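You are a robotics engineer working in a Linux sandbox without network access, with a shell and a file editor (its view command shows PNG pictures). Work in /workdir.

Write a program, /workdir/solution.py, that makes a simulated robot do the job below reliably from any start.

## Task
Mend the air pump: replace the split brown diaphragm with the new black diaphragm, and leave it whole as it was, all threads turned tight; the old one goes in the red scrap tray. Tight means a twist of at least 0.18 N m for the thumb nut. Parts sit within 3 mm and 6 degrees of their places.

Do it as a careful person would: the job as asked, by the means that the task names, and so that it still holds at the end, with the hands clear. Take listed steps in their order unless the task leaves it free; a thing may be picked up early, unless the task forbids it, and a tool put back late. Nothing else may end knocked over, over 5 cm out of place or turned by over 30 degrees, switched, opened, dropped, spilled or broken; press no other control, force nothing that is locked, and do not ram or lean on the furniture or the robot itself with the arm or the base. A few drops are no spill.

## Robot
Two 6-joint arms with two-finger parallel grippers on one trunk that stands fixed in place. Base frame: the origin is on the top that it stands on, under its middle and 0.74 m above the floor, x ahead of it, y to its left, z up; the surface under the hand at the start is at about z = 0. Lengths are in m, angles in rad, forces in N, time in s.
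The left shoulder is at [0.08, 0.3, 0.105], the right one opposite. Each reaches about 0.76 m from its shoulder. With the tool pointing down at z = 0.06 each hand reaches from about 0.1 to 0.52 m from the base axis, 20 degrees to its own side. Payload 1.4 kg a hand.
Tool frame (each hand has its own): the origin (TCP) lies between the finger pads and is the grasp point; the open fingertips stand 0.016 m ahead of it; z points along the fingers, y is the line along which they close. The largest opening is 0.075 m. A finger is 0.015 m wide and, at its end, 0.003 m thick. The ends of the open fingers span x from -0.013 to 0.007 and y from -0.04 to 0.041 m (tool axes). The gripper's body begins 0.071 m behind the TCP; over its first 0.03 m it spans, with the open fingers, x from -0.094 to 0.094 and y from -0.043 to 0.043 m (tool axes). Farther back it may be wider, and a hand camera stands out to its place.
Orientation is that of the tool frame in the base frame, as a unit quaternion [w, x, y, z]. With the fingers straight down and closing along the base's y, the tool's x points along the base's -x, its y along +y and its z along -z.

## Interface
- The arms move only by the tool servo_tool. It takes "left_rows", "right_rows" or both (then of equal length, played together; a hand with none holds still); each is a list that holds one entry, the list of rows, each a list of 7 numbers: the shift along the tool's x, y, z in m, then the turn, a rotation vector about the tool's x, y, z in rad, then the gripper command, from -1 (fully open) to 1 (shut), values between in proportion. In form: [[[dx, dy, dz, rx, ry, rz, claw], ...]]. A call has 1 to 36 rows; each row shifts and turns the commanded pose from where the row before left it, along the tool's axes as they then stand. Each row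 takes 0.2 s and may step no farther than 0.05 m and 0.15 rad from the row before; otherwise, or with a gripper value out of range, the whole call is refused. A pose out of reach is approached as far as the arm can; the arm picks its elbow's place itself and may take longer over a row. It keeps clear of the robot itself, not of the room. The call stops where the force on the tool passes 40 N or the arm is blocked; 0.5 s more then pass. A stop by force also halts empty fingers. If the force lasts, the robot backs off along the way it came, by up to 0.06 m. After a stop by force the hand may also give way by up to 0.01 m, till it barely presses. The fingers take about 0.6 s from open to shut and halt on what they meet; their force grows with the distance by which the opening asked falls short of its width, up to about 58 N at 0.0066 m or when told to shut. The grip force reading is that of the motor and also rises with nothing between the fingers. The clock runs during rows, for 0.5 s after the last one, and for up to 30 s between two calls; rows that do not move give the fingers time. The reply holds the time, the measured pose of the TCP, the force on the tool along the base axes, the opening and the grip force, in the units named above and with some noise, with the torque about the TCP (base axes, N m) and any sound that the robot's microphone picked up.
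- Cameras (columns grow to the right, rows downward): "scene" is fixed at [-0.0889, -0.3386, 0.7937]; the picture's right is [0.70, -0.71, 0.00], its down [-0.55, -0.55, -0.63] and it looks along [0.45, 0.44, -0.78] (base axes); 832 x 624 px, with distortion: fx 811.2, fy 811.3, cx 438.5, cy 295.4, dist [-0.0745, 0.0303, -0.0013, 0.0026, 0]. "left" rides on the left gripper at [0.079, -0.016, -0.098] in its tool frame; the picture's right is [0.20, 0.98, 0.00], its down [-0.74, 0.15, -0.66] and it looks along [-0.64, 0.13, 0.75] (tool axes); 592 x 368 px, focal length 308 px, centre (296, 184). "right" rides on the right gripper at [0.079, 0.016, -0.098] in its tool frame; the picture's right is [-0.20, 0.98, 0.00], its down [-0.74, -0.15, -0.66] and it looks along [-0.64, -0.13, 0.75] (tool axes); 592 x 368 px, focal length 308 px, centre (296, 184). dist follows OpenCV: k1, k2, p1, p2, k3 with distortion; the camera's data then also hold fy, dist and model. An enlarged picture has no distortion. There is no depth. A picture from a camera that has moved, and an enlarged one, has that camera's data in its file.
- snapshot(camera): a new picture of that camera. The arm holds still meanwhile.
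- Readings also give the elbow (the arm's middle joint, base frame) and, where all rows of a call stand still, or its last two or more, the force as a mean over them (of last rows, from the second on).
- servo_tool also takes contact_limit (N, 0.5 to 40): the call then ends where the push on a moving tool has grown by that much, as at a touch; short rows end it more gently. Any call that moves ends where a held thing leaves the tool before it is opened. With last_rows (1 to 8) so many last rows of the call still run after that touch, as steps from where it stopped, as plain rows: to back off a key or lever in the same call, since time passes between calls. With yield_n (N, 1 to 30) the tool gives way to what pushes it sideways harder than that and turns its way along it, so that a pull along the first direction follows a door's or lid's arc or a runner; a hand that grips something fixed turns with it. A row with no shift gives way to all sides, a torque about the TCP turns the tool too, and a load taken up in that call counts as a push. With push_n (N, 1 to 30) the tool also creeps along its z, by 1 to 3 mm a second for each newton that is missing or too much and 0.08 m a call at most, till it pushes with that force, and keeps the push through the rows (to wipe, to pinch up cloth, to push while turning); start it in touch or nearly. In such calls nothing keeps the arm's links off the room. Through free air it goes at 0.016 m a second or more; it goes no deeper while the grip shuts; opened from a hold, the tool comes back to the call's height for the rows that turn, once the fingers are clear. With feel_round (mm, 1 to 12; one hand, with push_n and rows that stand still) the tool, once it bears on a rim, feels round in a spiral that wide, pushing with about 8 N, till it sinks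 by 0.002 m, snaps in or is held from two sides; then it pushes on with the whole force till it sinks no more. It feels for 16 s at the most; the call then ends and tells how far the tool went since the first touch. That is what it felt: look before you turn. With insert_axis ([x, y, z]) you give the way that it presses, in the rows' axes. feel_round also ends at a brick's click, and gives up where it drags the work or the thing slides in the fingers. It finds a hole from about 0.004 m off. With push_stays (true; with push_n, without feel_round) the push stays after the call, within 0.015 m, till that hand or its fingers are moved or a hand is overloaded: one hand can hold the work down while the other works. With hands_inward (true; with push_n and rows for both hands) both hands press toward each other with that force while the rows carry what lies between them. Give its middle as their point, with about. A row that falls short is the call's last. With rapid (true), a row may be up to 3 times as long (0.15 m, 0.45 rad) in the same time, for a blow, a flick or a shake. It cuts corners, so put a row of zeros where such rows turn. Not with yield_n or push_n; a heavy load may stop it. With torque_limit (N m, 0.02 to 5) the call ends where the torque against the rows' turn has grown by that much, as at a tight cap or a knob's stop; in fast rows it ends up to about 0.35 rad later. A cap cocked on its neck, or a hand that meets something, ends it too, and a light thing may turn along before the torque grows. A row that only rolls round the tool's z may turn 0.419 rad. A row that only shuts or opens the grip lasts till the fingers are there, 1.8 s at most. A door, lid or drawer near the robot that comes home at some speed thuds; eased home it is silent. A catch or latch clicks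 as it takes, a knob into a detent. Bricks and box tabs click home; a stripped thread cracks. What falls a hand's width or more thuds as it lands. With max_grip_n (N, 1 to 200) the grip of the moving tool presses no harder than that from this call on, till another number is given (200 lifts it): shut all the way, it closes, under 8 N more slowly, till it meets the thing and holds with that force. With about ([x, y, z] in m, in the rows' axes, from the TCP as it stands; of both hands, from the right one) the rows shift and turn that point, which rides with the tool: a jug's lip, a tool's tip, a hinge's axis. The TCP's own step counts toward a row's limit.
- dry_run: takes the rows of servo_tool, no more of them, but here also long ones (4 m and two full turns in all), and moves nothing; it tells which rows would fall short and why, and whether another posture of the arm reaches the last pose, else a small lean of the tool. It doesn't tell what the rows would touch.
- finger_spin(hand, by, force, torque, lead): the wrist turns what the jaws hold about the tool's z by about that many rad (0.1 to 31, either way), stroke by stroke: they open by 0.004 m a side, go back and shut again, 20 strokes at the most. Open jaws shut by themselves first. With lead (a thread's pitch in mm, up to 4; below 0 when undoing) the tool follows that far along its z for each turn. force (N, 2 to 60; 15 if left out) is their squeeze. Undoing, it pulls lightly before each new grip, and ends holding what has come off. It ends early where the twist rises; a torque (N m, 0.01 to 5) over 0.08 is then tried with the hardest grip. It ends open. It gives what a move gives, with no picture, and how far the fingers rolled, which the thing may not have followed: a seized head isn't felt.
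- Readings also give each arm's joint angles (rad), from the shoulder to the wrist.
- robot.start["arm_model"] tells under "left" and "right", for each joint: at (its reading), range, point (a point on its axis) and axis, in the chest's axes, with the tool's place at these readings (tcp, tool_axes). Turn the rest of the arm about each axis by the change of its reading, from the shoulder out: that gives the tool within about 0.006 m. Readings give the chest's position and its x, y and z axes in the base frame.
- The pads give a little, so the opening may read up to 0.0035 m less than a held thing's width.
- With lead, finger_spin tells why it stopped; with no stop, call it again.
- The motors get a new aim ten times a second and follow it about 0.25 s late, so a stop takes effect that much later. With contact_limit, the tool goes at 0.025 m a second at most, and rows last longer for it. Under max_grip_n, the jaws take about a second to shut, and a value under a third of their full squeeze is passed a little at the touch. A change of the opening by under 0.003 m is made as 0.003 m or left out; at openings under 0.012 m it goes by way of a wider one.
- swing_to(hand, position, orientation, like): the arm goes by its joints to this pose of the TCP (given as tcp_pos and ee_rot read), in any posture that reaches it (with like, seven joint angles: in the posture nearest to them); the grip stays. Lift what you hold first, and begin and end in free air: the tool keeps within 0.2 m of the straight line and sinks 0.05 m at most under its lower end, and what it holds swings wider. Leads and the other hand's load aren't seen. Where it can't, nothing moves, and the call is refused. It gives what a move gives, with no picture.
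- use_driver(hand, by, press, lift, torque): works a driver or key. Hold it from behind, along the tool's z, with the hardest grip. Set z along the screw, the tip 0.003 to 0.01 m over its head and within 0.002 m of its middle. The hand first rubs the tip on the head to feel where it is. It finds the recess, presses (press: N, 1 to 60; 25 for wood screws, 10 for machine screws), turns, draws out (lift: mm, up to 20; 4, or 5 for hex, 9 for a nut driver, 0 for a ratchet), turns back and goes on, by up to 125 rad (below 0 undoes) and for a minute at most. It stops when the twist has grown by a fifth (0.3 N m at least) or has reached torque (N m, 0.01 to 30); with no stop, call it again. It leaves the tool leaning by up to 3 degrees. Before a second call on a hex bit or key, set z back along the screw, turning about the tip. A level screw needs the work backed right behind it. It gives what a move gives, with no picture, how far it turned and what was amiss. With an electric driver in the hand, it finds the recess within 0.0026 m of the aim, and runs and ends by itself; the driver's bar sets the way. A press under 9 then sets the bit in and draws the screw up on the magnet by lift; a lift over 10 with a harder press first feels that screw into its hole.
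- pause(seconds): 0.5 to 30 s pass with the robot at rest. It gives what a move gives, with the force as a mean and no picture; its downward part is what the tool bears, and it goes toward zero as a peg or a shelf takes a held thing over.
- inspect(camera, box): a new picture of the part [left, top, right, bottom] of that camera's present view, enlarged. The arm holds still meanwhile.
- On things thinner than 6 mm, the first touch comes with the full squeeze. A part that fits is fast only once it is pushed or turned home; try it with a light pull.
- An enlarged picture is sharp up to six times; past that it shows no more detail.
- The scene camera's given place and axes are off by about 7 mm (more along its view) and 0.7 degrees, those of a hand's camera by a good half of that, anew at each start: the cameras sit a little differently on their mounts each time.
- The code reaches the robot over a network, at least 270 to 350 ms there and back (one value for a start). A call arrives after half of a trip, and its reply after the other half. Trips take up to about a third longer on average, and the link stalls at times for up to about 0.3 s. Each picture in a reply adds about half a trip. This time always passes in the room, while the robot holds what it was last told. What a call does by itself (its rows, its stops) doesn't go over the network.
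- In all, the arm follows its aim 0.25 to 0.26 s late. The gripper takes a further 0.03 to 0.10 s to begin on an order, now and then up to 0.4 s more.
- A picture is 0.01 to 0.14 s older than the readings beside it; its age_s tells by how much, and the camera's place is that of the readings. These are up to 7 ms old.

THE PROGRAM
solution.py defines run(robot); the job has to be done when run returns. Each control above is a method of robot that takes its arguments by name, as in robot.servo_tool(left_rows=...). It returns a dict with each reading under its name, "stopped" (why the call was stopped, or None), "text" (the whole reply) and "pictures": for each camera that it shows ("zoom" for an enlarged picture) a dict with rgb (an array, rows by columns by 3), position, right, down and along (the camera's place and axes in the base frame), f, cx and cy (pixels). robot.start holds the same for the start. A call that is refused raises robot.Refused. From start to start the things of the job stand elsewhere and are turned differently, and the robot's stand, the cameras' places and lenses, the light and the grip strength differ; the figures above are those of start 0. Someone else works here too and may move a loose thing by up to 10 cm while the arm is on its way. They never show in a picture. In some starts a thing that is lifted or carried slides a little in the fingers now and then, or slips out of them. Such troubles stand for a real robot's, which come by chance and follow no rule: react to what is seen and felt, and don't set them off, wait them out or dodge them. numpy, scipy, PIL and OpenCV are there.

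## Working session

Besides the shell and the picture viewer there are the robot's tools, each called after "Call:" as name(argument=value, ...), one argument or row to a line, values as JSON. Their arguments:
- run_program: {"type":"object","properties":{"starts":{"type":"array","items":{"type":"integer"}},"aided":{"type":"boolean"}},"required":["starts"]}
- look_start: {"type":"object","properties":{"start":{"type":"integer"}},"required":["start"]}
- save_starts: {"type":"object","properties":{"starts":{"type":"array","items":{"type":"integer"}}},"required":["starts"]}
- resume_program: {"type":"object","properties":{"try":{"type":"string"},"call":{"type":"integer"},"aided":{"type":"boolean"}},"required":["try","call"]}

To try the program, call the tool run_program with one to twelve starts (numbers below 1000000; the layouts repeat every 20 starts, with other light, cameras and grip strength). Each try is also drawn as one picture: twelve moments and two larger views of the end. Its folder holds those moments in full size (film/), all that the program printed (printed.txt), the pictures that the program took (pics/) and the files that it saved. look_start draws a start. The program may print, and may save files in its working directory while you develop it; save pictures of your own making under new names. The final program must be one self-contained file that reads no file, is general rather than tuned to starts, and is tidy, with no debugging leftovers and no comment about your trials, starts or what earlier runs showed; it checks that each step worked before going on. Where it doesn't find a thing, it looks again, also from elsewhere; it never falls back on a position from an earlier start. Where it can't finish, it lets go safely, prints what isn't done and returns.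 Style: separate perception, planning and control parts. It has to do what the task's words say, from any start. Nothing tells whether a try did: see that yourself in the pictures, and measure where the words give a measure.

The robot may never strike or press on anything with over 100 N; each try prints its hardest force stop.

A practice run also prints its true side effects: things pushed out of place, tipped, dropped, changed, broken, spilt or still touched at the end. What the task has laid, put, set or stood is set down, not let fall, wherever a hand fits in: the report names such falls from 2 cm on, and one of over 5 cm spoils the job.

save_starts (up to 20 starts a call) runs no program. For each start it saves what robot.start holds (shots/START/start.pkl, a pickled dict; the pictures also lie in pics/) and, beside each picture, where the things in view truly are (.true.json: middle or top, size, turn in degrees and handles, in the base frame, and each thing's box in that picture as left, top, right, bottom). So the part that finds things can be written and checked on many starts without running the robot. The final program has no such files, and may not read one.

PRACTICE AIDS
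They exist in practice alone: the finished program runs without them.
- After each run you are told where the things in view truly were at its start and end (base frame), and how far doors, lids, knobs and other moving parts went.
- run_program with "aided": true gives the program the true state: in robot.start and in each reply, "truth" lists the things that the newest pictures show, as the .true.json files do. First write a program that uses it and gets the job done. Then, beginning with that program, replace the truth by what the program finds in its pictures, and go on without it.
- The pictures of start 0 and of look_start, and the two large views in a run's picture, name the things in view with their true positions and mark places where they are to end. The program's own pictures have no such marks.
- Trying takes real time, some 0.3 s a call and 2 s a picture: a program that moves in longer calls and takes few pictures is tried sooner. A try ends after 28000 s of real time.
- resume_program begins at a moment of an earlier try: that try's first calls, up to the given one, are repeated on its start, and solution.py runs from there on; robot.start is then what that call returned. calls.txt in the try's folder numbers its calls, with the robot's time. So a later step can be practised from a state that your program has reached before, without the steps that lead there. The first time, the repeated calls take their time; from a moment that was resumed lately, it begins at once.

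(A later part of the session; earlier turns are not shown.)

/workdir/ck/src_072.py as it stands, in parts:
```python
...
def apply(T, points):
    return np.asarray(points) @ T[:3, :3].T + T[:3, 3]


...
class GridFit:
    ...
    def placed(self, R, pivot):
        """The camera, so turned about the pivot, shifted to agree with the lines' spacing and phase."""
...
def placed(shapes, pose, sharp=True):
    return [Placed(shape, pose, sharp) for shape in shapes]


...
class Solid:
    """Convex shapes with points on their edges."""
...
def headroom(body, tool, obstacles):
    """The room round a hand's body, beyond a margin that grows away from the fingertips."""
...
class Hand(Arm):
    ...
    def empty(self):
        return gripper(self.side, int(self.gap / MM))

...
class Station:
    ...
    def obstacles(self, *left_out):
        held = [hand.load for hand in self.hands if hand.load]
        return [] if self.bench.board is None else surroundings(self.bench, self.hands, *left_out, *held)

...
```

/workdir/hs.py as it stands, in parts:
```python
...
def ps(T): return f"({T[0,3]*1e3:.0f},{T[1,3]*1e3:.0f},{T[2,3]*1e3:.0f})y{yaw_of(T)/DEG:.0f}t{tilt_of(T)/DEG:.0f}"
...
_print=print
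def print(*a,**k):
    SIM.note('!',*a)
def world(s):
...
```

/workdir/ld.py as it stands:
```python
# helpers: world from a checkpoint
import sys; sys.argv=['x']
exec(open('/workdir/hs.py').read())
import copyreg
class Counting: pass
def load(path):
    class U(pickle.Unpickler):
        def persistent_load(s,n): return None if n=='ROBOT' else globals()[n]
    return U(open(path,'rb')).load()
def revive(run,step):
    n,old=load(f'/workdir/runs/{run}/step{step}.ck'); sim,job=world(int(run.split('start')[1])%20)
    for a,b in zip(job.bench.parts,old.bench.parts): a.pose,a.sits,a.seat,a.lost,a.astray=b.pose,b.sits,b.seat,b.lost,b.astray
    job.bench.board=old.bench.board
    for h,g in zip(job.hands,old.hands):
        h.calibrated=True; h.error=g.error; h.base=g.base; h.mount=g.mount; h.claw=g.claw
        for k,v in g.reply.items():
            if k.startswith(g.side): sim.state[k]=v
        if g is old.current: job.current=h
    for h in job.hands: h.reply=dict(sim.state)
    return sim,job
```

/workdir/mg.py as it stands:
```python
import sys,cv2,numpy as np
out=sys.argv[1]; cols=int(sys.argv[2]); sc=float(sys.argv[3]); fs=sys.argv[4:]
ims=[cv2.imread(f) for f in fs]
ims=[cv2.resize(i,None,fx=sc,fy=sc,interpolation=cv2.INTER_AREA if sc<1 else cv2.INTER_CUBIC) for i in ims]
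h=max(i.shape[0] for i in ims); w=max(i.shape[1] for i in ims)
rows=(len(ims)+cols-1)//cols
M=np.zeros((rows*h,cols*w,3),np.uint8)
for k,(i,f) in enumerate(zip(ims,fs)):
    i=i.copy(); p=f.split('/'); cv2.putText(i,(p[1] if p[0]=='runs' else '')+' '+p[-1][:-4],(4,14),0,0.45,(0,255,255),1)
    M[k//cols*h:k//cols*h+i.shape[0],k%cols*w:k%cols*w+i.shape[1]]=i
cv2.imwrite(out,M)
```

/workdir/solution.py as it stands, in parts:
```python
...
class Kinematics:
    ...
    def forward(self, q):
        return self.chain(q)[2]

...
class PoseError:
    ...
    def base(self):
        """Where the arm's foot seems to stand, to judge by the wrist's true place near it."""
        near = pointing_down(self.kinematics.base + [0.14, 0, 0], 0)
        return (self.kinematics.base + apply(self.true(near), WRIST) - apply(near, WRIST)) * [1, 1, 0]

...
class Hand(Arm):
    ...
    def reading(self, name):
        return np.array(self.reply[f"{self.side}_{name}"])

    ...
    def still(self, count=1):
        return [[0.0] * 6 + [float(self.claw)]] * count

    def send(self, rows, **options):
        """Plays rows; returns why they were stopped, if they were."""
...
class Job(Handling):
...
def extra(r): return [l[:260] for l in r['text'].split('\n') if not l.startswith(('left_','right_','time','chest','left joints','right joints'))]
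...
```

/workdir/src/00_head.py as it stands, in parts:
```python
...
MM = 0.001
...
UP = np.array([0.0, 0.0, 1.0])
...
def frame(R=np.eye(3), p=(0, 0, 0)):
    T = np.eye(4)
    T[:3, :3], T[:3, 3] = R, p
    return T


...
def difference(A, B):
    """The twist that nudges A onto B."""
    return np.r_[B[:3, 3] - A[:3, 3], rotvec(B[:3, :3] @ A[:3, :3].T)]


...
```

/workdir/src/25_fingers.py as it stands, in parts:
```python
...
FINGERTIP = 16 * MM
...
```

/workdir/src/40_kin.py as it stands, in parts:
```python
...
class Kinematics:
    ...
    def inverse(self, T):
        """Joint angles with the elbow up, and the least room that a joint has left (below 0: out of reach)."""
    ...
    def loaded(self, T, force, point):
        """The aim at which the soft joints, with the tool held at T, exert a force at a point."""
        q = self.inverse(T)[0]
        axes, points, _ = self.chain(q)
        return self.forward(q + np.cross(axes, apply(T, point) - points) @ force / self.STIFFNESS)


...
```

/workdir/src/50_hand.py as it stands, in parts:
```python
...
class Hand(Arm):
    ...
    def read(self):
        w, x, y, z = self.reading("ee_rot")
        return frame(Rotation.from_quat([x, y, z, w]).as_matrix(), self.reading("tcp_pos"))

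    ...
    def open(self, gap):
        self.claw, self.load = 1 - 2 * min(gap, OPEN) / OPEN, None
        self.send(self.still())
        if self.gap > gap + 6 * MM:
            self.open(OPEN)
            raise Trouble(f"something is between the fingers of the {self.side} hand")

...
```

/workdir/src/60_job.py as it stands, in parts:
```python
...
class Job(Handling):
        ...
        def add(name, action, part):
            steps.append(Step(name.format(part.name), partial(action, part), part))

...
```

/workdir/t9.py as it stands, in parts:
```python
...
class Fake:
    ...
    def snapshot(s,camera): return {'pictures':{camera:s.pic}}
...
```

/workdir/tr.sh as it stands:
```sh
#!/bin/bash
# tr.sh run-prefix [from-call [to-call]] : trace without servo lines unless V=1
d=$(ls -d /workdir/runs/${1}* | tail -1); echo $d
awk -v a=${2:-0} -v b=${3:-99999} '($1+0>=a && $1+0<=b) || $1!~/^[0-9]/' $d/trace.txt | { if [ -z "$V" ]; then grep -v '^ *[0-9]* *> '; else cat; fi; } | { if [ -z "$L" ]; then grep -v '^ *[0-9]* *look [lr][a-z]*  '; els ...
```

```bash
cd /workdir; cat > t163.py <<'E'
exec(open('/workdir/ld.py').read())
rows=[]
for d in sorted(glob.glob('/workdir/runs/0[67]*_start*')):
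    if not os.path.exists(d+'/step5.ck') or not os.path.isdir(d+'/pics'): continue
    try: n,job=load(d+'/step5.ck')
    except Exception as e: continue
    for h in job.hands:
        for j in glob.glob(d+f'/pics/*_{h.side}.json'):
            p=json.load(open(j)); u,_,vt=np.linalg.svd(np.array([p['right'],p['down'],p['along']],float).T)
            q,room=h.kinematics.inverse(frame(u@vt,p['position'])@inv(h.given_mount)); rows.append((d.split('/')[-1],os.path.basename(j),q))
pickle.dump(rows,open('/tmp/qs.pkl','wb'))
Q=np.array([r[2] for r in rows]); _print(len(Q),Q.min(0),Q.max(0))
seen=set()
for d,j,q in sorted(rows,key=lambda r:-abs(r[2][5])):
    key=(d,tuple((q/.15).round()))
    if abs(q[5])>1.84 and key not in seen: seen.add(key); _print(d,j,q)
E
python3 t163.py | head -70
```

```text
9664 [-1.02 -0.64  0.51 -0.45  0.41 -2.  ] [1.46 1.08 2.71 1.46 2.38 2.  ]
061_start95 549_left.json [ 0.37 -0.32  2.14  1.13  1.62 -2.  ]
060_start81 566_left.json [ 0.1  -0.27  2.11  1.06  1.62 -2.  ]
061_start73 2120_left.json [-0.34  0.24  1.56  1.27  1.6   2.  ]
061_start107 339_left.json [ 0.36 -0.05  1.91  1.1   1.61 -2.  ]
060_start86 539_left.json [ 0.36 -0.02  1.86  1.27  1.59 -2.  ]
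072_start142 981_left.json [0.42 0.28 1.53 1.37 1.57 1.99]
061_start111 434_right.json [ 0.14  0.17  1.65  1.31  1.57 -1.99]
061_start73 941_left.json [-0.15 -0.1   1.93  1.26  1.58 -1.99]
060_start86 695_left.json [ 0.36  0.02  1.82  1.32  1.58 -1.99]
060_start85 433_left.json [ 0.6   0.08  1.76  1.38  1.59 -1.99]
072_start133 971_left.json [0.96 0.04 1.78 1.25 1.57 1.99]
060_start88 578_right.json [ 0.66  0.54  1.17  1.41  1.54 -1.99]
061_start73 1686_left.json [-0.35  0.16  1.66  1.22  1.58  1.99]
061_start73 1969_left.json [0.7  0.11 1.7  1.25 1.58 1.99]
060_start91 392_right.json [0.97 0.08 1.72 1.26 1.56 1.99]
060_start88 311_left.json [ 0.41 -0.02  1.87  1.39  1.55 -1.99]
072_start142 560_left.json [0.59 0.36 1.59 1.26 1.66 1.98]
061_start95 348_left.json [-0.1   0.02  1.82  1.25  1.59  1.98]
061_start96 908_left.json [ 0.18  0.14  1.7   1.3   1.57 -1.98]
072_start142 567_left.json [0.59 0.34 1.53 1.32 1.65 1.98]
061_start94 064_left.json [ 0.65 -0.2   2.01  1.3   1.53  1.98]
061_start92 1009_right.json [ 0.11  0.08  1.77  1.3   1.54 -1.98]
060_start82 077_left.json [-0.15 -0.16  1.99  1.35  1.58 -1.98]
072_start132 347_right.json [ 0.11  0.06  1.77  1.3   1.54 -1.98]
061_start95 338_left.json [ 0.38  0.05  1.75  1.31  1.59 -1.98]
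060_start83 080_left.json [-0.15 -0.04  1.89  1.28  1.59 -1.98]
060_start88 609_right.json [ 0.93  0.89  0.62  1.35  1.55 -1.97]
061_start73 1919_left.json [0.69 0.13 1.68 1.26 1.57 1.97]
061_start96 876_left.json [-0.08 -0.19  2.01  1.31  1.58 -1.97]
072_start132 050_right.json [-0.14  0.44  1.31  1.4   1.54 -1.97]
061_start73 1383_left.json [0.96 0.12 1.69 1.26 1.57 1.97]
061_start100 1002_left.json [ 0.64  0.03  1.82  1.28  1.58 -1.97]
061_start73 842_left.json [ 0.15 -0.12  1.96  1.25  1.58  1.97]
060_start86 488_left.json [ 1.11  0.8   0.95  1.4   1.57 -1.97]
061_start96 607_left.json [-0.07 -0.19  2.02  1.31  1.59 -1.97]
061_start94 610_left.json [0.13 0.48 1.22 1.41 1.54 1.97]
060_start91 1588_right.json [0.18 0.02 1.81 1.29 1.57 1.97]
061_start107 457_left.json [0.52 0.4  1.67 0.98 1.43 1.97]
060_start86 483_left.json [ 1.11  0.78  0.98  1.38  1.58 -1.97]
061_start94 362_left.json [0.12 0.56 1.11 1.45 1.54 1.97]
061_start73 1761_left.json [ 0.41  0.49  1.21  1.38  1.57 -1.97]
060_start91 037_right.json [-0.1  -0.13  1.95  1.3   1.57 -1.97]
060_start91 1022_right.json [0.44 0.27 1.52 1.32 1.57 1.96]
061_start94 373_left.json [ 0.1   0.45  1.29  1.38  1.54 -1.96]
061_start107 453_left.json [0.52 0.37 1.51 1.16 1.43 1.96]
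072_start143 071_left.json [-0.14 -0.05  1.9   1.27  1.58 -1.96]
060_start88 582_right.json [1.2  0.64 1.01 1.36 1.51 1.96]
061_start94 637_left.json [0.12 0.46 1.28 1.38 1.54 1.96]
061_start98 272_left.json [0.67 0.24 1.57 1.36 1.58 1.96]
060_start87 028_right.json [ 0.39 -0.23  2.03  1.27  1.57 -1.96]
061_start94 069_left.json [ 0.38 -0.08  1.93  1.29  1.53 -1.96]
061_start73 1033_left.json [0.67 0.14 1.67 1.26 1.58 1.96]
060_start84 578_left.json [0.92 0.4  1.46 1.32 1.6  1.96]
072_start136 792_left.json [-0.07 -0.19  1.99  1.35  1.58 -1.96]
060_start85 060_left.json [ 0.64  0.38  1.41  1.43  1.59 -1.96]
060_start84 504_right.json [ 0.59  0.36  1.41  1.34  1.54 -1.96]
061_start95 686_left.json [0.71 0.14 1.92 0.95 1.39 1.96]
061_start102 414_left.json [ 0.4   0.15  1.7   1.34  1.59 -1.96]
061_start73 1546_left.json [-0.63  0.27  1.52  1.28  1.59 -1.95]
061_start99 1123_right.json [-0.7  -0.27  2.04  1.2   1.6   1.95]
061_start102 623_left.json [ 0.92  0.15  1.68  1.36  1.58 -1.95]
060_start87 402_left.json [0.51 0.39 1.61 1.05 1.42 1.95]
060_start87 404_left.json [0.51 0.41 1.67 0.97 1.42 1.95]
061_start102 648_left.json [0.65 0.09 1.75 1.34 1.57 1.95]
060_start82 939_left.json [ 0.66  0.33  1.46  1.39  1.58 -1.95]
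060_start84 395_left.json [0.64 0.2  1.94 0.97 1.42 1.95]
061_start95 676_left.json [0.71 0.11 1.79 1.1  1.39 1.95]
061_start96 830_left.json [0.19 0.51 1.2  1.42 1.58 1.95]
061_start95 692_left.json [0.71 0.14 1.88 0.99 1.38 1.95]Traceback (most recent call last):
  File "/workdir/t163.py", line 16, in <module>
    if abs(q[5])>1.84 and key not in seen: seen.add(key); _print(d,j,q)
                                                          ~~~~~~^^^^^^^
BrokenPipeError: [Errno 32] Broken pipe
```

```bash
cd /workdir; cat > t164.py <<'E'
import pickle,numpy as np
np.set_printoptions(precision=2,suppress=True,linewidth=200)
rows=pickle.load(open('/tmp/qs.pkl','rb')); Q=np.array([r[2] for r in rows])
for lo in np.arange(.4,2.4,.15):
    m=(Q[:,4]>=lo)&(Q[:,4]<lo+.15)
    if m.any(): print(round(lo,2),m.sum(),Q[m,5].min().round(2),Q[m,5].max().round(2))
for d,j,q in rows:
    if abs(q[4]-1.57)>.2 and abs(q[5])>1.6: print(d,j,q)
E
python3 t164.py | head -60
```

```text
0.4 2 -0.83 -0.55
0.7 17 -1.71 0.6
0.85 23 -1.01 1.76
1.0 34 -1.5 1.42
1.15 53 -1.09 1.95
1.3 389 -1.86 1.97
1.45 7678 -2.0 2.0
1.6 1176 -2.0 1.98
1.75 212 -1.86 1.77
1.9 22 -1.95 -0.94
2.05 36 -1.18 0.69
2.2 18 -1.82 0.7
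2.35 4 1.11 1.75
060_start85 101_left.json [-0.38 -0.19  2.52  0.79  0.99  1.74]
060_start85 107_left.json [-0.37 -0.18  2.53  0.79  0.97  1.76]
060_start86 081_left.json [ 0.08 -0.11  2.28  0.96  1.34  1.63]
060_start86 088_left.json [ 0.08 -0.1   2.27  0.97  1.34  1.64]
060_start86 259_left.json [0.15 0.09 2.   1.09 1.8  1.72]
060_start86 265_left.json [0.15 0.09 1.99 1.1  1.8  1.72]
060_start86 457_right.json [ 1.05  0.18  2.42 -0.36  2.37  1.74]
060_start86 453_right.json [ 1.05  0.04  2.33 -0.13  2.36  1.75]
060_start86 455_right.json [ 1.05  0.14  2.4  -0.29  2.37  1.75]
060_start88 539_left.json [0.93 0.62 1.28 1.26 1.37 1.82]
060_start89 432_right.json [0.57 0.94 0.68 1.44 1.37 1.78]
060_start89 436_right.json [0.57 0.9  0.88 1.28 1.37 1.78]
060_start90 390_left.json [ 0.5  -0.    2.16  0.88  1.27  1.94]
060_start90 409_left.json [ 1.25  0.98  0.74  1.37  1.94 -1.94]
060_start90 392_left.json [0.5  0.03 2.22 0.79 1.27 1.95]
060_start90 417_left.json [ 1.25  0.96  0.75  1.35  1.94 -1.95]
060_start90 388_left.json [ 0.48 -0.05  2.08  1.    1.28  1.93]
061_start100 542_left.json [ 1.32  0.88  0.89  1.22  1.92 -1.82]
061_start100 536_left.json [ 1.32  0.92  0.8   1.28  1.91 -1.82]
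061_start100 512_left.json [0.44 0.02 2.12 0.88 1.24 1.94]
061_start100 515_left.json [0.44 0.05 2.19 0.79 1.24 1.95]
061_start100 510_left.json [ 0.42 -0.01  2.04  0.99  1.24  1.93]
061_start111 156_left.json [ 1.28  0.09  2.35  0.54  2.22 -1.8 ]
061_start111 158_left.json [ 1.28  0.02  2.29  0.68  2.22 -1.8 ]
061_start111 154_left.json [ 1.29  0.09  2.36  0.53  2.22 -1.8 ]
061_start111 151_left.json [ 1.28  0.03  2.32  0.62  2.22 -1.81]
061_start111 147_left.json [ 1.27 -0.03  2.24  0.75  2.21 -1.82]
061_start73 539_left.json [ 0.6  -0.07  2.28  0.78  1.22  1.81]
061_start73 535_left.json [ 0.59 -0.13  2.14  0.99  1.23  1.81]
061_start73 537_left.json [ 0.59 -0.09  2.21  0.88  1.23  1.81]
061_start94 450_left.json [ 0.37 -0.1   2.24  0.88  1.2   1.92]
061_start94 477_left.json [0.91 0.62 1.36 1.08 1.16 1.74]
061_start94 447_left.json [ 0.35 -0.14  2.14  1.    1.2   1.91]
061_start94 472_left.json [0.91 0.61 1.34 1.1  1.19 1.74]
061_start94 452_left.json [ 0.37 -0.08  2.31  0.78  1.2   1.92]
061_start94 540_right.json [0.46 0.32 1.62 1.26 1.79 1.76]
061_start94 546_right.json [0.46 0.37 1.76 1.08 1.81 1.77]
061_start94 542_right.json [0.46 0.34 1.71 1.15 1.8  1.76]
061_start94 548_right.json [0.46 0.35 1.69 1.19 1.81 1.76]
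061_start94 521_right.json [0.12 0.26 2.05 0.77 0.98 1.67]
061_start94 544_right.json [0.46 0.37 1.76 1.08 1.81 1.76]
061_start98 219_left.json [-0.08  0.28  2.03  0.94  0.71 -1.69]
061_start98 213_left.json [-0.08  0.21  1.9   1.14  0.72 -1.71]
061_start98 224_left.json [-0.07  0.24  1.96  1.06  0.71 -1.7 ]
061_start98 215_left.json [-0.08  0.24  1.98  1.03  0.72 -1.7 ]
061_start98 222_left.json [-0.07  0.28  2.02  0.95  0.71 -1.7 ]
061_start99 396_right.json [ 0.92 -0.45  2.34  0.94  1.94 -1.86]
```

```bash
cd /workdir; cat build.sh; cat > dev/e70.py <<'E'
def run(robot):
    job=Job(robot)
    for h in job.hands:
        s=np.sign(h.base[1]); k=h.kinematics
        def q_now(): return h.reading('joint angles')[k.used]
        def go(q):
            a=q_now(); n=int(np.abs(q-a).max()/.1)+1
            st=h.send(h.rows([k.forward(a+(q-a)*i/n) for i in range(1,n+1)])+h.still(2)); return st
        go(np.array([.0,.1,1.2,1.0,1.57,0]))
        for q4 in (.85,):
          for sign in (-1,1):
            for q5 in (0.7,1.0,1.3,1.57,1.8,1.95,2.2,2.45):
                go(np.array([.3*s,0.0,1.4,q4,q5,sign*1.2]))
                st=go(np.array([.3*s,0.0,1.4,q4,q5,sign*2.0]))
                _print(h.side,q4,q5,sign,q_now().round(2),h.reading('wrist_torque'),st,extra(h.reply))
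        if h.side=='right':
            go(np.array([.9,-.42,2.0,.83,1.95,-1.2])); go(np.array([.9,-.42,2.43,.83,1.95,-1.2])); st=go(np.array([.9,-.42,2.43,.83,1.95,-2.0]))
            _print('same',q_now().round(2),h.reading('wrist_torque'),st,extra(h.reply)); robot.snapshot(camera='scene')
        else: go(np.array([.7,-.2,1.5,1.0,1.57,0]))
E
./build.sh dev/e70.py; tail -5 solution.py
```

```text
#!/bin/bash
# ./build.sh            -> final solution.py from src/
# ./build.sh dev/x.py.. -> src + dev extras
cd /workdir
if [ $# -eq 0 ]; then cat src/*.py > solution.py; else cat src/*.py dev/80_dev.py "$@" > solution.py; fi
python3 -c "import ast;ast.parse(open('solution.py').read())" && wc -l solution.py
2841 solution.py
                _print(h.side,q4,q5,sign,q_now().round(2),h.reading('wrist_torque'),st,extra(h.reply))
        if h.side=='right':
            go(np.array([.9,-.42,2.0,.83,1.95,-1.2])); go(np.array([.9,-.42,2.43,.83,1.95,-1.2])); st=go(np.array([.9,-.42,2.43,.83,1.95,-2.0]))
            _print('same',q_now().round(2),h.reading('wrist_torque'),st,extra(h.reply)); robot.snapshot(camera='scene')
        else: go(np.array([.7,-.2,1.5,1.0,1.57,0]))
```

Call:
run_program(
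  starts=[139],
  aided=true,
)

```text
start 139: the program ran to its end; ended at 221 s after 71 calls; force stops 0; side effects: ap cover is still touched; picture: runs/073_start139/film.png
truly, at the start (base frame, m): air pump chassis middle [0.314, -0.209, 0.043], turned -32.0 degrees; air pump cover middle [0.314, -0.209, 0.049], turned -32.0 degrees; new black diaphragm middle [0.25, 0.045, 0.022], turned 38.0 degrees; thumb nut middle [0.259, -0.174, 0.075], turned -32.0 degrees; thumb nut middle [0.37, -0.245, 0.075], turned -32.0 degrees; scrap top [0.261, -0.416, 0.013], turned -88.0 degrees; orange towel middle [0.389, 0.269, 0.022], its own corners [[0.479, 0.28, 0.003], [0.396, 0.369, 0.003], [0.305, 0.38, 0.022], [0.308, 0.141, 0.005]], 30% lying open; grey project board middle [0.313, -0.199, 0.005], turned -88.0 degrees; air pump leaflet middle [0.583, -0.185, 0.133], turned -91.0 degrees; red scrap tray middle [0.261, -0.416, 0.02], turned -88.0 degrees
truly, at the end (base frame, m): air pump chassis middle [0.315, -0.209, 0.043], turned -32.0 degrees; air pump cover middle [0.315, -0.209, 0.049], turned -32.0 degrees; new black diaphragm middle [0.25, 0.045, 0.022], turned 38.0 degrees; thumb nut middle [0.259, -0.174, 0.075], turned -32.0 degrees; thumb nut middle [0.37, -0.244, 0.075], turned -32.0 degrees; scrap top [0.261, -0.416, 0.013], turned -88.0 degrees; grey project board middle [0.313, -0.199, 0.005], turned -88.0 degrees; red scrap tray middle [0.261, -0.416, 0.02], turned -88.0 degrees; air pump leaflet middle [0.583, -0.185, 0.133], turned -91.0 degrees; orange towel middle [0.389, 0.269, 0.022], its own corners [[0.479, 0.28, 0.003], [0.396, 0.369, 0.003], [0.305, 0.38, 0.022], [0.308, 0.141, 0.005]], 30% lying open
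   1.4   0.85  1.3  -2.  ] [-0.02  0.01  0.04] None []
left 0.85 1.57 -1 [ 0.3  -0.    1.41  0.85  1.58 -1.99] [-0.03 -0.04  0.02] None []
left 0.85 1.8 -1 [ 0.3   0.    1.39  0.86  1.81 -1.99] [-0.06  0.02  0.01] None []
left 0.85 1.95 -1 [ 0.3  -0.    1.4   0.85  1.95 -1.99] [-0.03 -0.02  0.  ] None []
left 0.85 2.2 -1 [ 0.3  -0.    1.4   0.85  2.2  -1.99] [ 0.   -0.05  0.01] None []
left 0.85 2.45 -1 [ 0.3   0.01  1.4   0.85  2.46 -1.99] [-0.03  0.   -0.02] None []
left 0.85 0.7 1 [0.3  0.   1.4  0.86 0.69 1.99] [-0.04 -0.05 -0.05] None []
left 0.85 1.0 1 [0.3  0.   1.4  0.85 1.01 2.  ] [ 0.   -0.03  0.  ] None []
left 0.85 1.3 1 [0.3  0.   1.4  0.85 1.3  2.  ] [ 0.03 -0.01 -0.01] None []
left 0.85 1.57 1 [0.3  0.   1.39 0.86 1.58 2.  ] [ 0.01  0.02 -0.02] None []
left 0.85 1.8 1 [ 0.3  -0.    1.41  0.85  1.8   1.99] [ 0.    0.01 -0.01] None []
left 0.85 1.95 1 [0.3  0.   1.39 0.86 1.95 1.99] [ 0.01  0.   -0.02] None []
left 0.85 2.2 1 [0.3  0.   1.4  0.86 2.2  1.99] [ 0.03  0.03 -0.01] None []
left 0.85 2.45 1 [ 0.3  -0.    1.4   0.84  2.46  2.  ] [-0.04  0.05 -0.06] None []
right 0.85 0.7 -1 [-0.3  -0.    1.41  0.83  0.7  -1.99] [ 0.05  0.05 -0.02] None []
right 0.85 1.0 -1 [-0.3   0.    1.4   0.85  1.   -2.  ] [-0.02 -0.01 -0.03] None []
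right 0.85 1.3 -1 [-0.3  -0.    1.4   0.85  1.3  -2.  ] [ 0.03 -0.01  0.01] None []
right 0.85 1.57 -1 [-0.3   0.    1.4   0.85  1.57 -1.99] [0.04 0.01 0.01] None []
right 0.85 1.8 -1 [-0.3   0.    1.4   0.85  1.8  -2.  ] [0.05 0.02 0.03] None []
right 0.85 1.95 -1 [-0.3  -0.    1.4   0.86  1.95 -1.99] [ 0.02 -0.01 -0.01] None []
right 0.85 2.2 -1 [-0.3   0.    1.4   0.85  2.2  -1.99] [0.03 0.01 0.  ] None []
right 0.85 2.45 -1 [-0.3   0.    1.4   0.86  2.45 -1.99] [ 0.01 -0.03 -0.02] None []
right 0.85 0.7 1 [-0.3  -0.    1.41  0.83  0.7   2.01] [-0.01  0.01  0.  ] None []
right 0.85 1.0 1 [-0.3  -0.    1.41  0.84  1.    2.  ] [-0.04  0.    0.02] None []
right 0.85 1.3 1 [-0.3   0.    1.4   0.85  1.3   2.  ] [-0.02 -0.02  0.01] None []
right 0.85 1.57 1 [-0.3  -0.    1.4   0.85  1.57  2.  ] [-0.02  0.02  0.05] None []
right 0.85 1.8 1 [-0.3   0.    1.4   0.84  1.8   1.99] [-0.01  0.04  0.  ] None []
right 0.85 1.95 1 [-0.3  -0.    1.4   0.85  1.96  2.  ] [-0.04  0.05  0.  ] None []
right 0.85 2.2 1 [-0.3   0.    1.4   0.86  2.2   2.  ] [-0.04  0.   -0.01] None []
right 0.85 2.45 1 [-0.3  -0.    1.4   0.86  2.45  2.  ] [-0.04  0.    0.04] None []
same [ 0.89 -0.44  2.43  0.85  2.05 -1.87] [ 0.5  -0.04 -0.47] None []
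```

```bash
cd /workdir; ls runs/073_start139/pics runs/073_start139/film; python3 mg.py v/a.png 2 1 $(ls runs/073_start139/pics/*scene.png | tail -1) $(ls runs/073_start139/film/* | tail -1)
```

```text
runs/073_start139/film:
00_0s.png
01_21s.png
02_32s.png
03_49s.png
04_71s.png
05_88s.png
06_100s.png
07_123s.png
08_148s.png
09_179s.png
10_202s.png
11_221s.png

runs/073_start139/pics:
000_left.json
000_left.png
000_right.json
000_right.png
000_scene.json
000_scene.png
099_scene.json
099_scene.png
```

View /workdir/v/a.png

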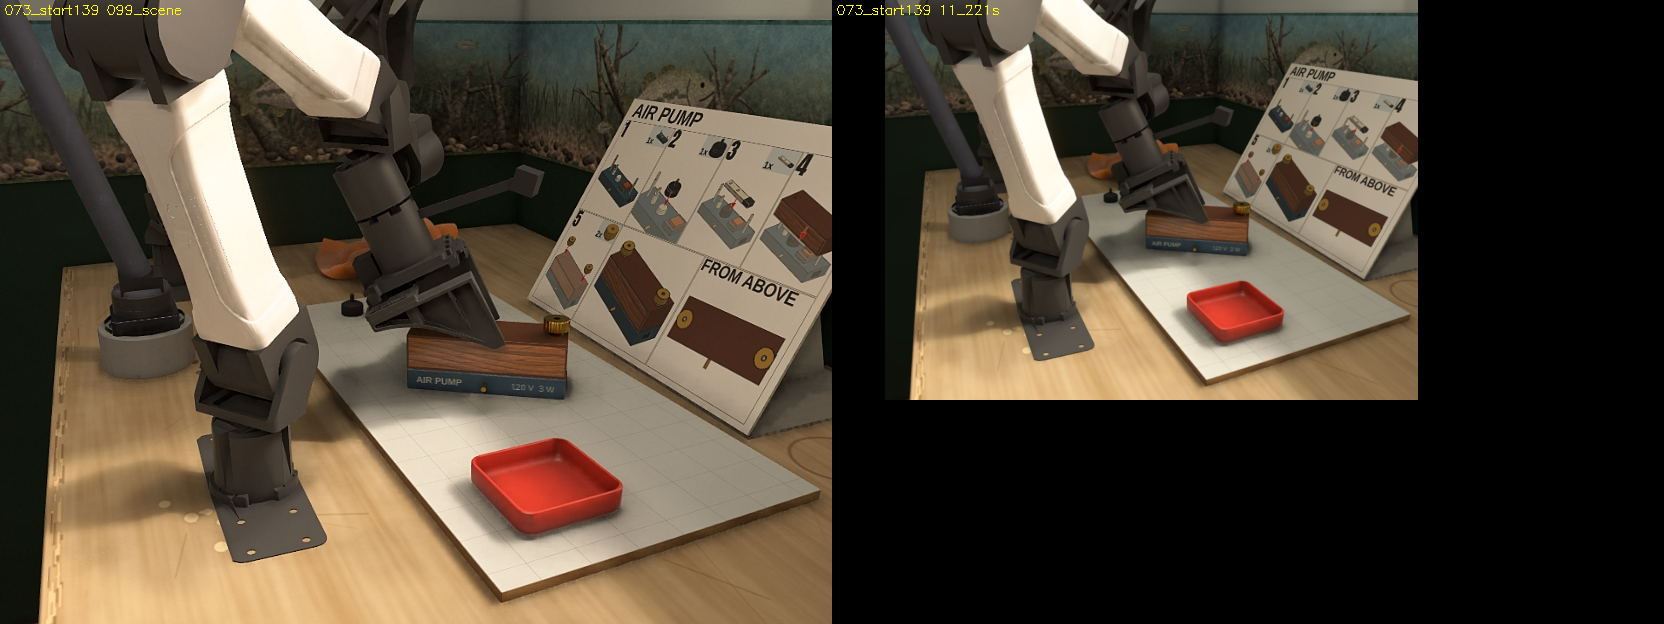

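```bash
cd /workdir; cp ck/src_072.py /tmp/x.py; cat > t165.py <<'E'
exec(open('/workdir/ld.py').read())
sim,job=revive('072_start139',10)
L,R=job.hands
for k in (10,11,12):
    sim,job=revive('072_start139',k); L,R=job.hands
    a=Solid(placed(L.empty.shapes,L.pose),.004); b=Solid(placed(R.empty.shapes,R.pose),.004)
    a.low-=.2;a.high+=.2;b.low-=.2;b.high+=.2
    d=cKDTree(a.points).query(b.points); i=d[0].argmin()
    _print(k,'q',R.reading('joint angles'),R.reading('wrist_torque'),R.reading('ft_force'),'min dist',d[0].min()*1e3,'R pt (tool)',apply(inv(R.pose),b.points[i])*1e3,'L pt (tool)',apply(inv(L.pose),a.points[d[1][i]])*1e3)
    _print('  R pose',ps(R.pose),'Lcam in R',apply(inv(R.pose)@L.pose,[.079,-.016,-.098])*1e3,'Rcam in L',apply(inv(L.pose)@R.pose,[.079,.016,-.098])*1e3, 'Lforce',L.reading('ft_force'),L.reading('wrist_torque'))
    _print('  things',[ (round(headroom(R.empty,R.pose,[o])*1e3)) for o in job.obstacles()])
E
python3 t165.py; V=1 ./tr.sh 061_start99 335 360 | grep '> l'
```

```text
10 q [ 0.9  -0.42  0.    2.43  0.83  1.95 -1.87] [ 0.48  0.05 -0.94] [-2.1  4.1  1.1] min dist 15.366281367512178 R pt (tool) [  5.5  -24.25  16.  ] L pt (tool) [  6.    -8.14 -14.  ]
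  R pose (291,-207,72)y-21t160 Lcam in R [ -50.93 -100.07  -34.9 ] Rcam in L [ -52.48 -137.93  -51.29] Lforce [-0.1  0.   5.5] [-0.07  0.04 -0.01]
  things [30, 30, 30, 30, 30, 0, 30, 30, 30, 30, 30, 30]
11 q [ 0.89 -0.38  0.    2.36  0.86  1.95 -1.89] [ 0.49 -0.09 -0.91] [-3.8  4.6 -0.7] min dist 16.378190378203605 R pt (tool) [  5.82 -22.    -2.  ] L pt (tool) [ 5.82  5.89 -2.  ]
  R pose (300,-200,85)y-21t160 Lcam in R [-40.41 -89.93 -79.87] Rcam in L [-44.81 -96.76 -35.09] Lforce [-2.6  2.1 -1.3] [-0.06  0.03  0.  ]
  things [30, 30, 30, 30, 30, 11, 30, 30, 30, 30, 30, 30]
12 q [ 0.88 -0.34  0.    2.28  0.9   1.96 -1.9 ] [ 0.47 -0.02 -0.79] [-4.2  1.1 -0.6] min dist 7.562639293179272 R pt (tool) [  8.   -48.   -77.43] L pt (tool) [ 22.62 -30.   -83.  ]
  R pose (309,-192,99)y-20t159 Lcam in R [-47.21 -79.34 -78.17] Rcam in L [-50.85 -92.83 -46.53] Lforce [ 0.6  0.5 -1.3] [-0.07  0.02  0.  ]
  things [30, 30, 30, 30, 30, 21, 30, 30, 30, 30, 30, 30]
 336 > l 3r [326.8 -196.4 72.7] F [-1.9 3.2 0.1] Mz 0.01 gap 0.0 
 338 > l 2r [325.5 -197.9 62.5] F [-0.3 0.5 0.9] Mz 0.01 gap 0.0 
 339 > l 1r [326.3 -197. 59.9] F [4.1 -4. 0.2] Mz -0.04 gap 0.0 
 341 > l 1r [325.7 -196.5 55.] F [1.5 -1. 0.2] Mz -0.03 gap 0.0 
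 342 > l 1r [326.8 -195.8 55.3] F [-3.4 2.7 -0.6] Mz 0.03 gap 0.0 
 343 > l 1r [328. -196.3 58.1] F [-0.9 1.2 -1.1] Mz -0.02 gap 0.0 
 344 > l 3r [329.2 -196.6 57.6] F [0.6 -1.5 0.2] Mz 0.04 gap 0.0 
 345 > l 7r [328.5 -194.5 52.9] F [-1.8 0.5 5.] Mz 0.0 gap 0.0 
 354 > l 7r [327.8 -194.6 54.6] F [-2.2 1.2 -0.1] Mz -0.03 gap 0.0 
 356 > l 7r [327.8 -192.7 110.7] F [-3.7 3.2 -1.4] Mz 0.0 gap 0.0 
 358 > l 1r [326.7 -193.4 118.3] F [-2.5 2.1 -2.4] Mz -0.07 gap 0.0 
```

```bash
cd /workdir; cat > dev/e70.py <<'E'
def run(robot):
    job=Job(robot)
    for h in job.hands[::-1]:
        s=np.sign(h.base[1]); k=h.kinematics
        def q_now(): return h.reading('joint angles')[k.used]
        def go(q):
            a=q_now(); n=int(np.abs(q-a).max()/.1)+1
            st=h.send(h.rows([k.forward(a+(q-a)*i/n) for i in range(1,n+1)])+h.still(2)); return st
        if h.side=='left': break
        for q in ([.9,-.42,2.28,.83,1.95],[.9,-.42,2.43,.83,1.95],[.9,-.42,2.28,.83,1.57],[.9,-.42,2.28,.83,2.2],[.0,-.42,2.28,.83,1.95],[.9,-.2,1.9,.83,1.95],[.9,-.42,2.0,1.1,1.95],[.9,-.42,2.28,.5,1.95]):
            go(np.array(q+[-1.2])); st=go(np.array(q+[-2.0]))
            _print(q,q_now().round(2),h.reading('wrist_torque'),h.reading('ft_force'),st,extra(h.reply))
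            if q[2]==2.43: robot.snapshot(camera='scene')
            go(np.array(q+[-1.2]))
E
./build.sh dev/e70.py
```

```text
2836 solution.py
```

Call:
run_program(
  starts=[49],
  aided=true,
)

```text
start 49: the program ran to its end; ended at 72 s after 25 calls; force stops 0; side effects: none; picture: runs/074_start49/film.png
truly, at the start (base frame, m): air pump chassis middle [0.386, 0.132, 0.043], turned -109.0 degrees; air pump cover middle [0.386, 0.132, 0.049], turned -109.0 degrees; new black diaphragm middle [0.278, 0.131, 0.022], turned -99.0 degrees; thumb nut middle [0.407, 0.194, 0.075], turned -109.0 degrees; thumb nut middle [0.365, 0.07, 0.075], turned -109.0 degrees; scrap top [0.305, -0.188, 0.013], turned 21.0 degrees; orange towel middle [0.439, 0.419, 0.022], its own corners [[0.529, 0.43, 0.003], [0.446, 0.519, 0.003], [0.355, 0.53, 0.022], [0.358, 0.291, 0.005]], 30% lying open; red scrap tray middle [0.305, -0.188, 0.02], turned 21.0 degrees; grey project board middle [0.365, -0.032, 0.005], turned -89.0 degrees; air pump leaflet middle [0.634, -0.114, 0.133], turned -88.0 degrees
truly, at the end (base frame, m): air pump chassis middle [0.386, 0.132, 0.043], turned -109.0 degrees; air pump cover middle [0.386, 0.132, 0.049], turned -109.0 degrees; new black diaphragm middle [0.278, 0.131, 0.022], turned -99.0 degrees; thumb nut middle [0.407, 0.194, 0.075], turned -109.0 degrees; thumb nut middle [0.365, 0.07, 0.075], turned -109.0 degrees; scrap top [0.305, -0.188, 0.013], turned 21.0 degrees; orange towel middle [0.439, 0.419, 0.022], its own corners [[0.529, 0.43, 0.003], [0.446, 0.519, 0.003], [0.355, 0.53, 0.022], [0.358, 0.291, 0.005]], 30% lying open; red scrap tray middle [0.305, -0.188, 0.02], turned 21.0 degrees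; grey project board middle [0.365, -0.032, 0.005], turned -89.0 degrees; air pump leaflet middle [0.634, -0.114, 0.133], turned -88.0 degrees
[0.9, -0.42, 2.28, 0.83, 1.95] [ 0.9  -0.42  2.28  0.83  1.95 -2.  ] [0.03 0.04 0.  ] [-1.1 -1.1  0.3] None ['head pan, tilt: [0.028, 1.033]']
[0.9, -0.42, 2.43, 0.83, 1.95] [ 0.91 -0.42  2.44  0.83  1.95 -1.98] [0.01 0.01 0.03] [ 1.1 -0.1  0.4] None ['head pan, tilt: [0.028, 1.033]']
[0.9, -0.42, 2.28, 0.83, 1.57] [ 0.9  -0.42  2.28  0.83  1.57 -1.99] [-0.04  0.   -0.02] [-0.2  0.8  0.4] None ['head pan, tilt: [0.028, 1.033]']
[0.9, -0.42, 2.28, 0.83, 2.2] [ 0.9  -0.42  2.28  0.83  2.2  -2.  ] [ 0.05 -0.01 -0.01] [ 0.3 -0.5  0. ] None ['head pan, tilt: [0.028, 1.033]']
[0.0, -0.42, 2.28, 0.83, 1.95] [ 0.   -0.42  2.28  0.83  1.95 -1.99] [ 0.   -0.02  0.02] [ 0.  -1.   0.6] None ['head pan, tilt: [0.028, 1.033]']
[0.9, -0.2, 1.9, 0.83, 1.95] [ 0.91 -0.19  1.89  0.83  1.96 -1.99] [-0.02 -0.01 -0.04] [ 1.  -1.5  0.2] None ['head pan, tilt: [0.028, 1.033]']
[0.9, -0.42, 2.0, 1.1, 1.95] [ 0.9  -0.42  1.99  1.11  1.95 -2.  ] [ 0.01 -0.03 -0.02] [-1.   0.5 -0.2] None ['head pan, tilt: [0.028, 1.033]']
[0.9, -0.42, 2.28, 0.5, 1.95] [ 0.9  -0.42  2.28  0.49  1.95 -2.  ] [0.02 0.03 0.  ] [ 0.5 -0.4  1. ] None ['head pan, tilt: [0.028, 1.033]']
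```

Call:
run_program(
  starts=[139],
  aided=true,
)

```text
start 139: the program ran to its end; ended at 69 s after 25 calls; force stops 0; side effects: none; picture: runs/075_start139/film.png
truly, at the start (base frame, m): air pump chassis middle [0.314, -0.209, 0.043], turned -32.0 degrees; air pump cover middle [0.314, -0.209, 0.049], turned -32.0 degrees; new black diaphragm middle [0.25, 0.045, 0.022], turned 38.0 degrees; thumb nut middle [0.259, -0.174, 0.075], turned -32.0 degrees; thumb nut middle [0.37, -0.245, 0.075], turned -32.0 degrees; scrap top [0.261, -0.416, 0.013], turned -88.0 degrees; orange towel middle [0.389, 0.269, 0.022], its own corners [[0.479, 0.28, 0.003], [0.396, 0.369, 0.003], [0.305, 0.38, 0.022], [0.308, 0.141, 0.005]], 30% lying open; grey project board middle [0.313, -0.199, 0.005], turned -88.0 degrees; air pump leaflet middle [0.583, -0.185, 0.133], turned -91.0 degrees; red scrap tray middle [0.261, -0.416, 0.02], turned -88.0 degrees
truly, at the end (base frame, m): air pump chassis middle [0.327, -0.207, 0.043], turned -36.0 degrees; air pump cover middle [0.327, -0.207, 0.049], turned -36.0 degrees; new black diaphragm middle [0.25, 0.045, 0.022], turned 38.0 degrees; thumb nut middle [0.273, -0.168, 0.075], turned -36.0 degrees; thumb nut middle [0.38, -0.246, 0.075], turned -36.0 degrees; scrap top [0.261, -0.416, 0.013], turned -88.0 degrees; orange towel middle [0.389, 0.269, 0.022], its own corners [[0.479, 0.28, 0.003], [0.396, 0.369, 0.003], [0.305, 0.38, 0.022], [0.308, 0.141, 0.005]], 30% lying open; grey project board middle [0.313, -0.199, 0.005], turned -88.0 degrees; air pump leaflet middle [0.583, -0.185, 0.133], turned -91.0 degrees; red scrap tray middle [0.261, -0.416, 0.02], turned -88.0 degrees
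[0.9, -0.42, 2.28, 0.83, 1.95] [ 0.9  -0.42  2.28  0.83  1.95 -1.9 ] [ 0.33  0.04 -0.53] [-1.6  1.6  0. ] None []
[0.9, -0.42, 2.43, 0.83, 1.95] [ 0.89 -0.44  2.43  0.84  2.05 -1.87] [ 0.45 -0.01 -0.44] [-4.7 -1.7  7.2] None []
[0.9, -0.42, 2.28, 0.83, 1.57] [ 0.9  -0.41  2.28  0.9   1.52 -1.91] [ 0.02  0.25 -0.5 ] [-3.9  0.9 -0.8] None []
[0.9, -0.42, 2.28, 0.83, 2.2] [ 0.9  -0.43  2.29  0.81  2.2  -1.87] [ 0.48 -0.04 -0.55] [-2.9  2.9  0. ] None []
[0.0, -0.42, 2.28, 0.83, 1.95] [-0.   -0.41  2.28  0.83  1.95 -1.98] [ 0.    0.   -0.01] [-0.8  0.  -0.9] None []
[0.9, -0.2, 1.9, 0.83, 1.95] [ 0.9  -0.2   1.9   0.84  1.94 -1.95] [ 0.19  0.06 -0.31] [-0.9 -0.7 -0.5] None []
[0.9, -0.42, 2.0, 1.1, 1.95] [ 0.89 -0.43  2.    1.1   1.95 -1.9 ] [ 0.36  0.02 -0.53] [-3.8  1.7 -1.1] None []
[0.9, -0.42, 2.28, 0.5, 1.95] [ 0.9  -0.42  2.28  0.49  1.95 -1.94] [ 0.24  0.09 -0.18] [-0.1  0.  -0.7] None []
```

```bash
cd /workdir; cat > t166.py <<'E'
exec(open('/workdir/ld.py').read())
def T(y,p,r,pos): return frame(Rotation.from_euler('ZYX',[y,p,r],degrees=True).as_matrix()@np.diag([-1.,1,-1]),np.array(pos)*MM)
sim,job=world(19); L,R=job.hands
for name,h,t,f in (('139 ok',L,T(35,-16,-52,(281,-174,55)),19),('139 stop',L,T(35,-16,-52,(281,-174,55)),24.6),('52',L,T(22,10,-41,(387,-222,45)),24.6),('69',R,T(156,7,-29,(350,117,50)),25.5),('65',R,T(-11,-18,65,(300,100,60)),22)):
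    k=h.kinematics; q=k.inverse(t)[0]; aim=k.loaded(t,-f*UP,UP*FINGERTIP); q2=k.inverse(aim)[0]
    d=difference(t,aim); _print(name,q,q2-q,'room',round(k.inverse(aim)[1],2),norm(d[:3]).round(3),norm(d[3:]).round(2))
E
python3 t166.py; V=1 ./tr.sh 056_start69 350 375 | grep -E '> [lr]' | cut -c1-200; V=1 ./tr.sh 055_start52 355 372 | grep -E '> [lr]' | cut -c1-200; grep -l "arm was blocked" runs/*/trace.txt | head -20
```

```text
139 ok [ 1.16  0.4   1.99 -0.14  1.9   1.47] [ 0.    0.12  0.1   0.38 -0.02 -0.06] room 0.59 0.19 0.62
139 stop [ 1.16  0.4   1.99 -0.14  1.9   1.47] [-0.    0.16  0.13  0.49 -0.03 -0.08] room 0.61 0.24 0.81
52 [0.85 0.94 1.04 0.5  1.22 1.42] [ 0.    0.18  0.12  0.34  0.2  -0.07] room 0.6 0.217 0.65
69 [ 1.07  0.5   1.65  0.48  1.64 -1.7 ] [-0.    0.16  0.12  0.33 -0.12  0.05] room 0.35 0.185 0.62
65 [ 0.82  0.31  2.32 -0.61  1.19  1.05] [-0.    0.12  0.1   0.43  0.1  -0.08] room 0.53 0.189 0.64
 350 > r 3r [364.2 130.5 55.7] F [-0.3 -0.7 0.5] Mz 0.02 gap 0.0 
 351 > r 8r [362.8 130.5 53.7] F [0.1 -0.2 6.4] Mz 0.01 gap 0.0 
 352 > l 19r [388.9 144.9 100.2] F [0.9 -0.5 0.7] Mz 0.02 gap 44.1 
 354 > l 3r [389.3 142.4 67.8] F [0.9 0.4 2.1] Mz -0.06 gap 44.1 
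 355 > l 1r [388.6 143.1 68.] F [-1.4 -0.5 -0.1] Mz -0.01 gap 44.1 
 356 > l 1r [389. 142.3 68.4] F [-1.1 0.2 -0.5] Mz 0.0 gap 44.1 
 358 > l 2r [389.1 141.6 51.8] F [1. 0.1 0.6] Mz -0.02 gap 44.1 
 359 > l 1r [389.1 142.4 47.7] F [0.2 -0.2 0.8] Mz 0.01 gap 44.1 
 361 > l 1r max_grip_n=45 [388.6 142.1 46.7] F [-1.3 0.1 0.1] Mz 0.0 gap 26.9 
 362 > r 8r [361.8 129.1 51.5] F [0.2 -1. 11.3] Mz 0.03 gap 0.0 
 363 > l 5r [388.9 141.8 47.5] F [-0.8 0.6 -5.5] Mz 0.01 gap 26.9 
 364 > r 3r [361.5 128.9 51.2] F [0.2 -0.1 11.5] Mz 0.0 gap 0.0 
 365 > l 3r [388.7 141.6 47.8] F [-0.6 1.1 -8.2] Mz 0.02 gap 26.9 
 366 > r 6r [360.8 128.8 50.] F [1.2 -0.3 15.4] Mz 0.03 gap 0.0 
 367 > l 3r [388.6 141.1 48.2] F [-0.5 0.6 -8.8] Mz -0.04 gap 26.9 
 368 > r 6r [359.2 126.8 46.9] F [0.3 0. 18.6] Mz -0.01 gap 0.0 
 369 > l 3r [388.8 141.1 48.5] F [1.3 -0.3 -10.8] Mz -0.04 gap 26.9 
 370 > r 6r [358.3 126.9 43.8] F [1.4 1.7 21.8] Mz 0.01 gap 0.0 
 371 > l 3r [388.9 141.5 48.7] F [0.6 -0.3 -13.2] Mz 0.02 gap 26.9 
 372 > r 6r [357.1 126.4 39.8] F [1.3 0.6 24.8] Mz 0.02 gap 0.0 ['heard: pop']
 373 > l 3r [396.2 122.3 88.2] F [-2.3 1.2 -1.9] Mz -0.05 gap 26.9 
 374 > r 1r [357.1 126.4 39.8] F [-0.4 0.2 25.1] Mz -0.03 gap 0.0 
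 375 > l 3r [396.1 122.6 88.3] F [0.3 -0.5 0.5] Mz 0.03 gap 26.9 
 355 > r 24r [348.8 -267.3 101.3] F [-0.1 0.1 1.2] Mz -0.01 gap 44.5 
 357 > r 3r [348.2 -265.6 75.6] F [-0.2 -0.4 1.1] Mz 0.0 gap 44.5 
 359 > r 2r [347.4 -265.4 52.8] F [-0.1 -0.4 1.1] Mz -0.02 gap 44.5 
 361 > r 1r max_grip_n=45 [347.9 -265.9 52.3] F [1.7 -0.7 0.6] Mz 0.02 gap 27.0 
 362 > l 8r [362.7 -219.9 40.4] F [-2.3 3.8 10.8] Mz 0.03 gap 0.0 
 363 > r 5r [348.7 -265.2 52.8] F [-0.3 -0.9 -4.5] Mz 0.05 gap 27.0 
 364 > l 6r [362.5 -218.8 38.9] F [-1.3 1.3 13.7] Mz 0.12 gap 0.0 
 365 > r 3r [349. -265.1 53.] F [-1.9 -0.5 -6.8] Mz 0.03 gap 27.0 
 366 > l 8r [360.7 -217.7 34.6] F [0.1 1.4 18.7] Mz -0.01 gap 0.0 
 367 > r 3r [349.1 -265. 53.2] F [-1. -0.9 -7.6] Mz 0.05 gap 27.0 
 368 > l 8r [361.5 -216. 28.3] F [-0.5 1.2 22.9] Mz 0.06 gap 0.0 ['heard: pop']
 369 > r 3r [367. -258.4 75.9] F [1. -0.8 -0.2] Mz 0.03 gap 27.0 
 370 > l 1r [361.6 -216.1 28.2] F [0.1 0.9 23.7] Mz 0.04 gap 0.0 
 371 > r 4r [366.4 -257.8 74.9] F [-0.7 -0.2 1.1] Mz -0.01 gap 27.0 
 372 > l 27r [362.9 -223. 44.6] F [-0.8 -0.6 2.] Mz -0.04 gap 0.0 
runs/072_start139/trace.txt
```

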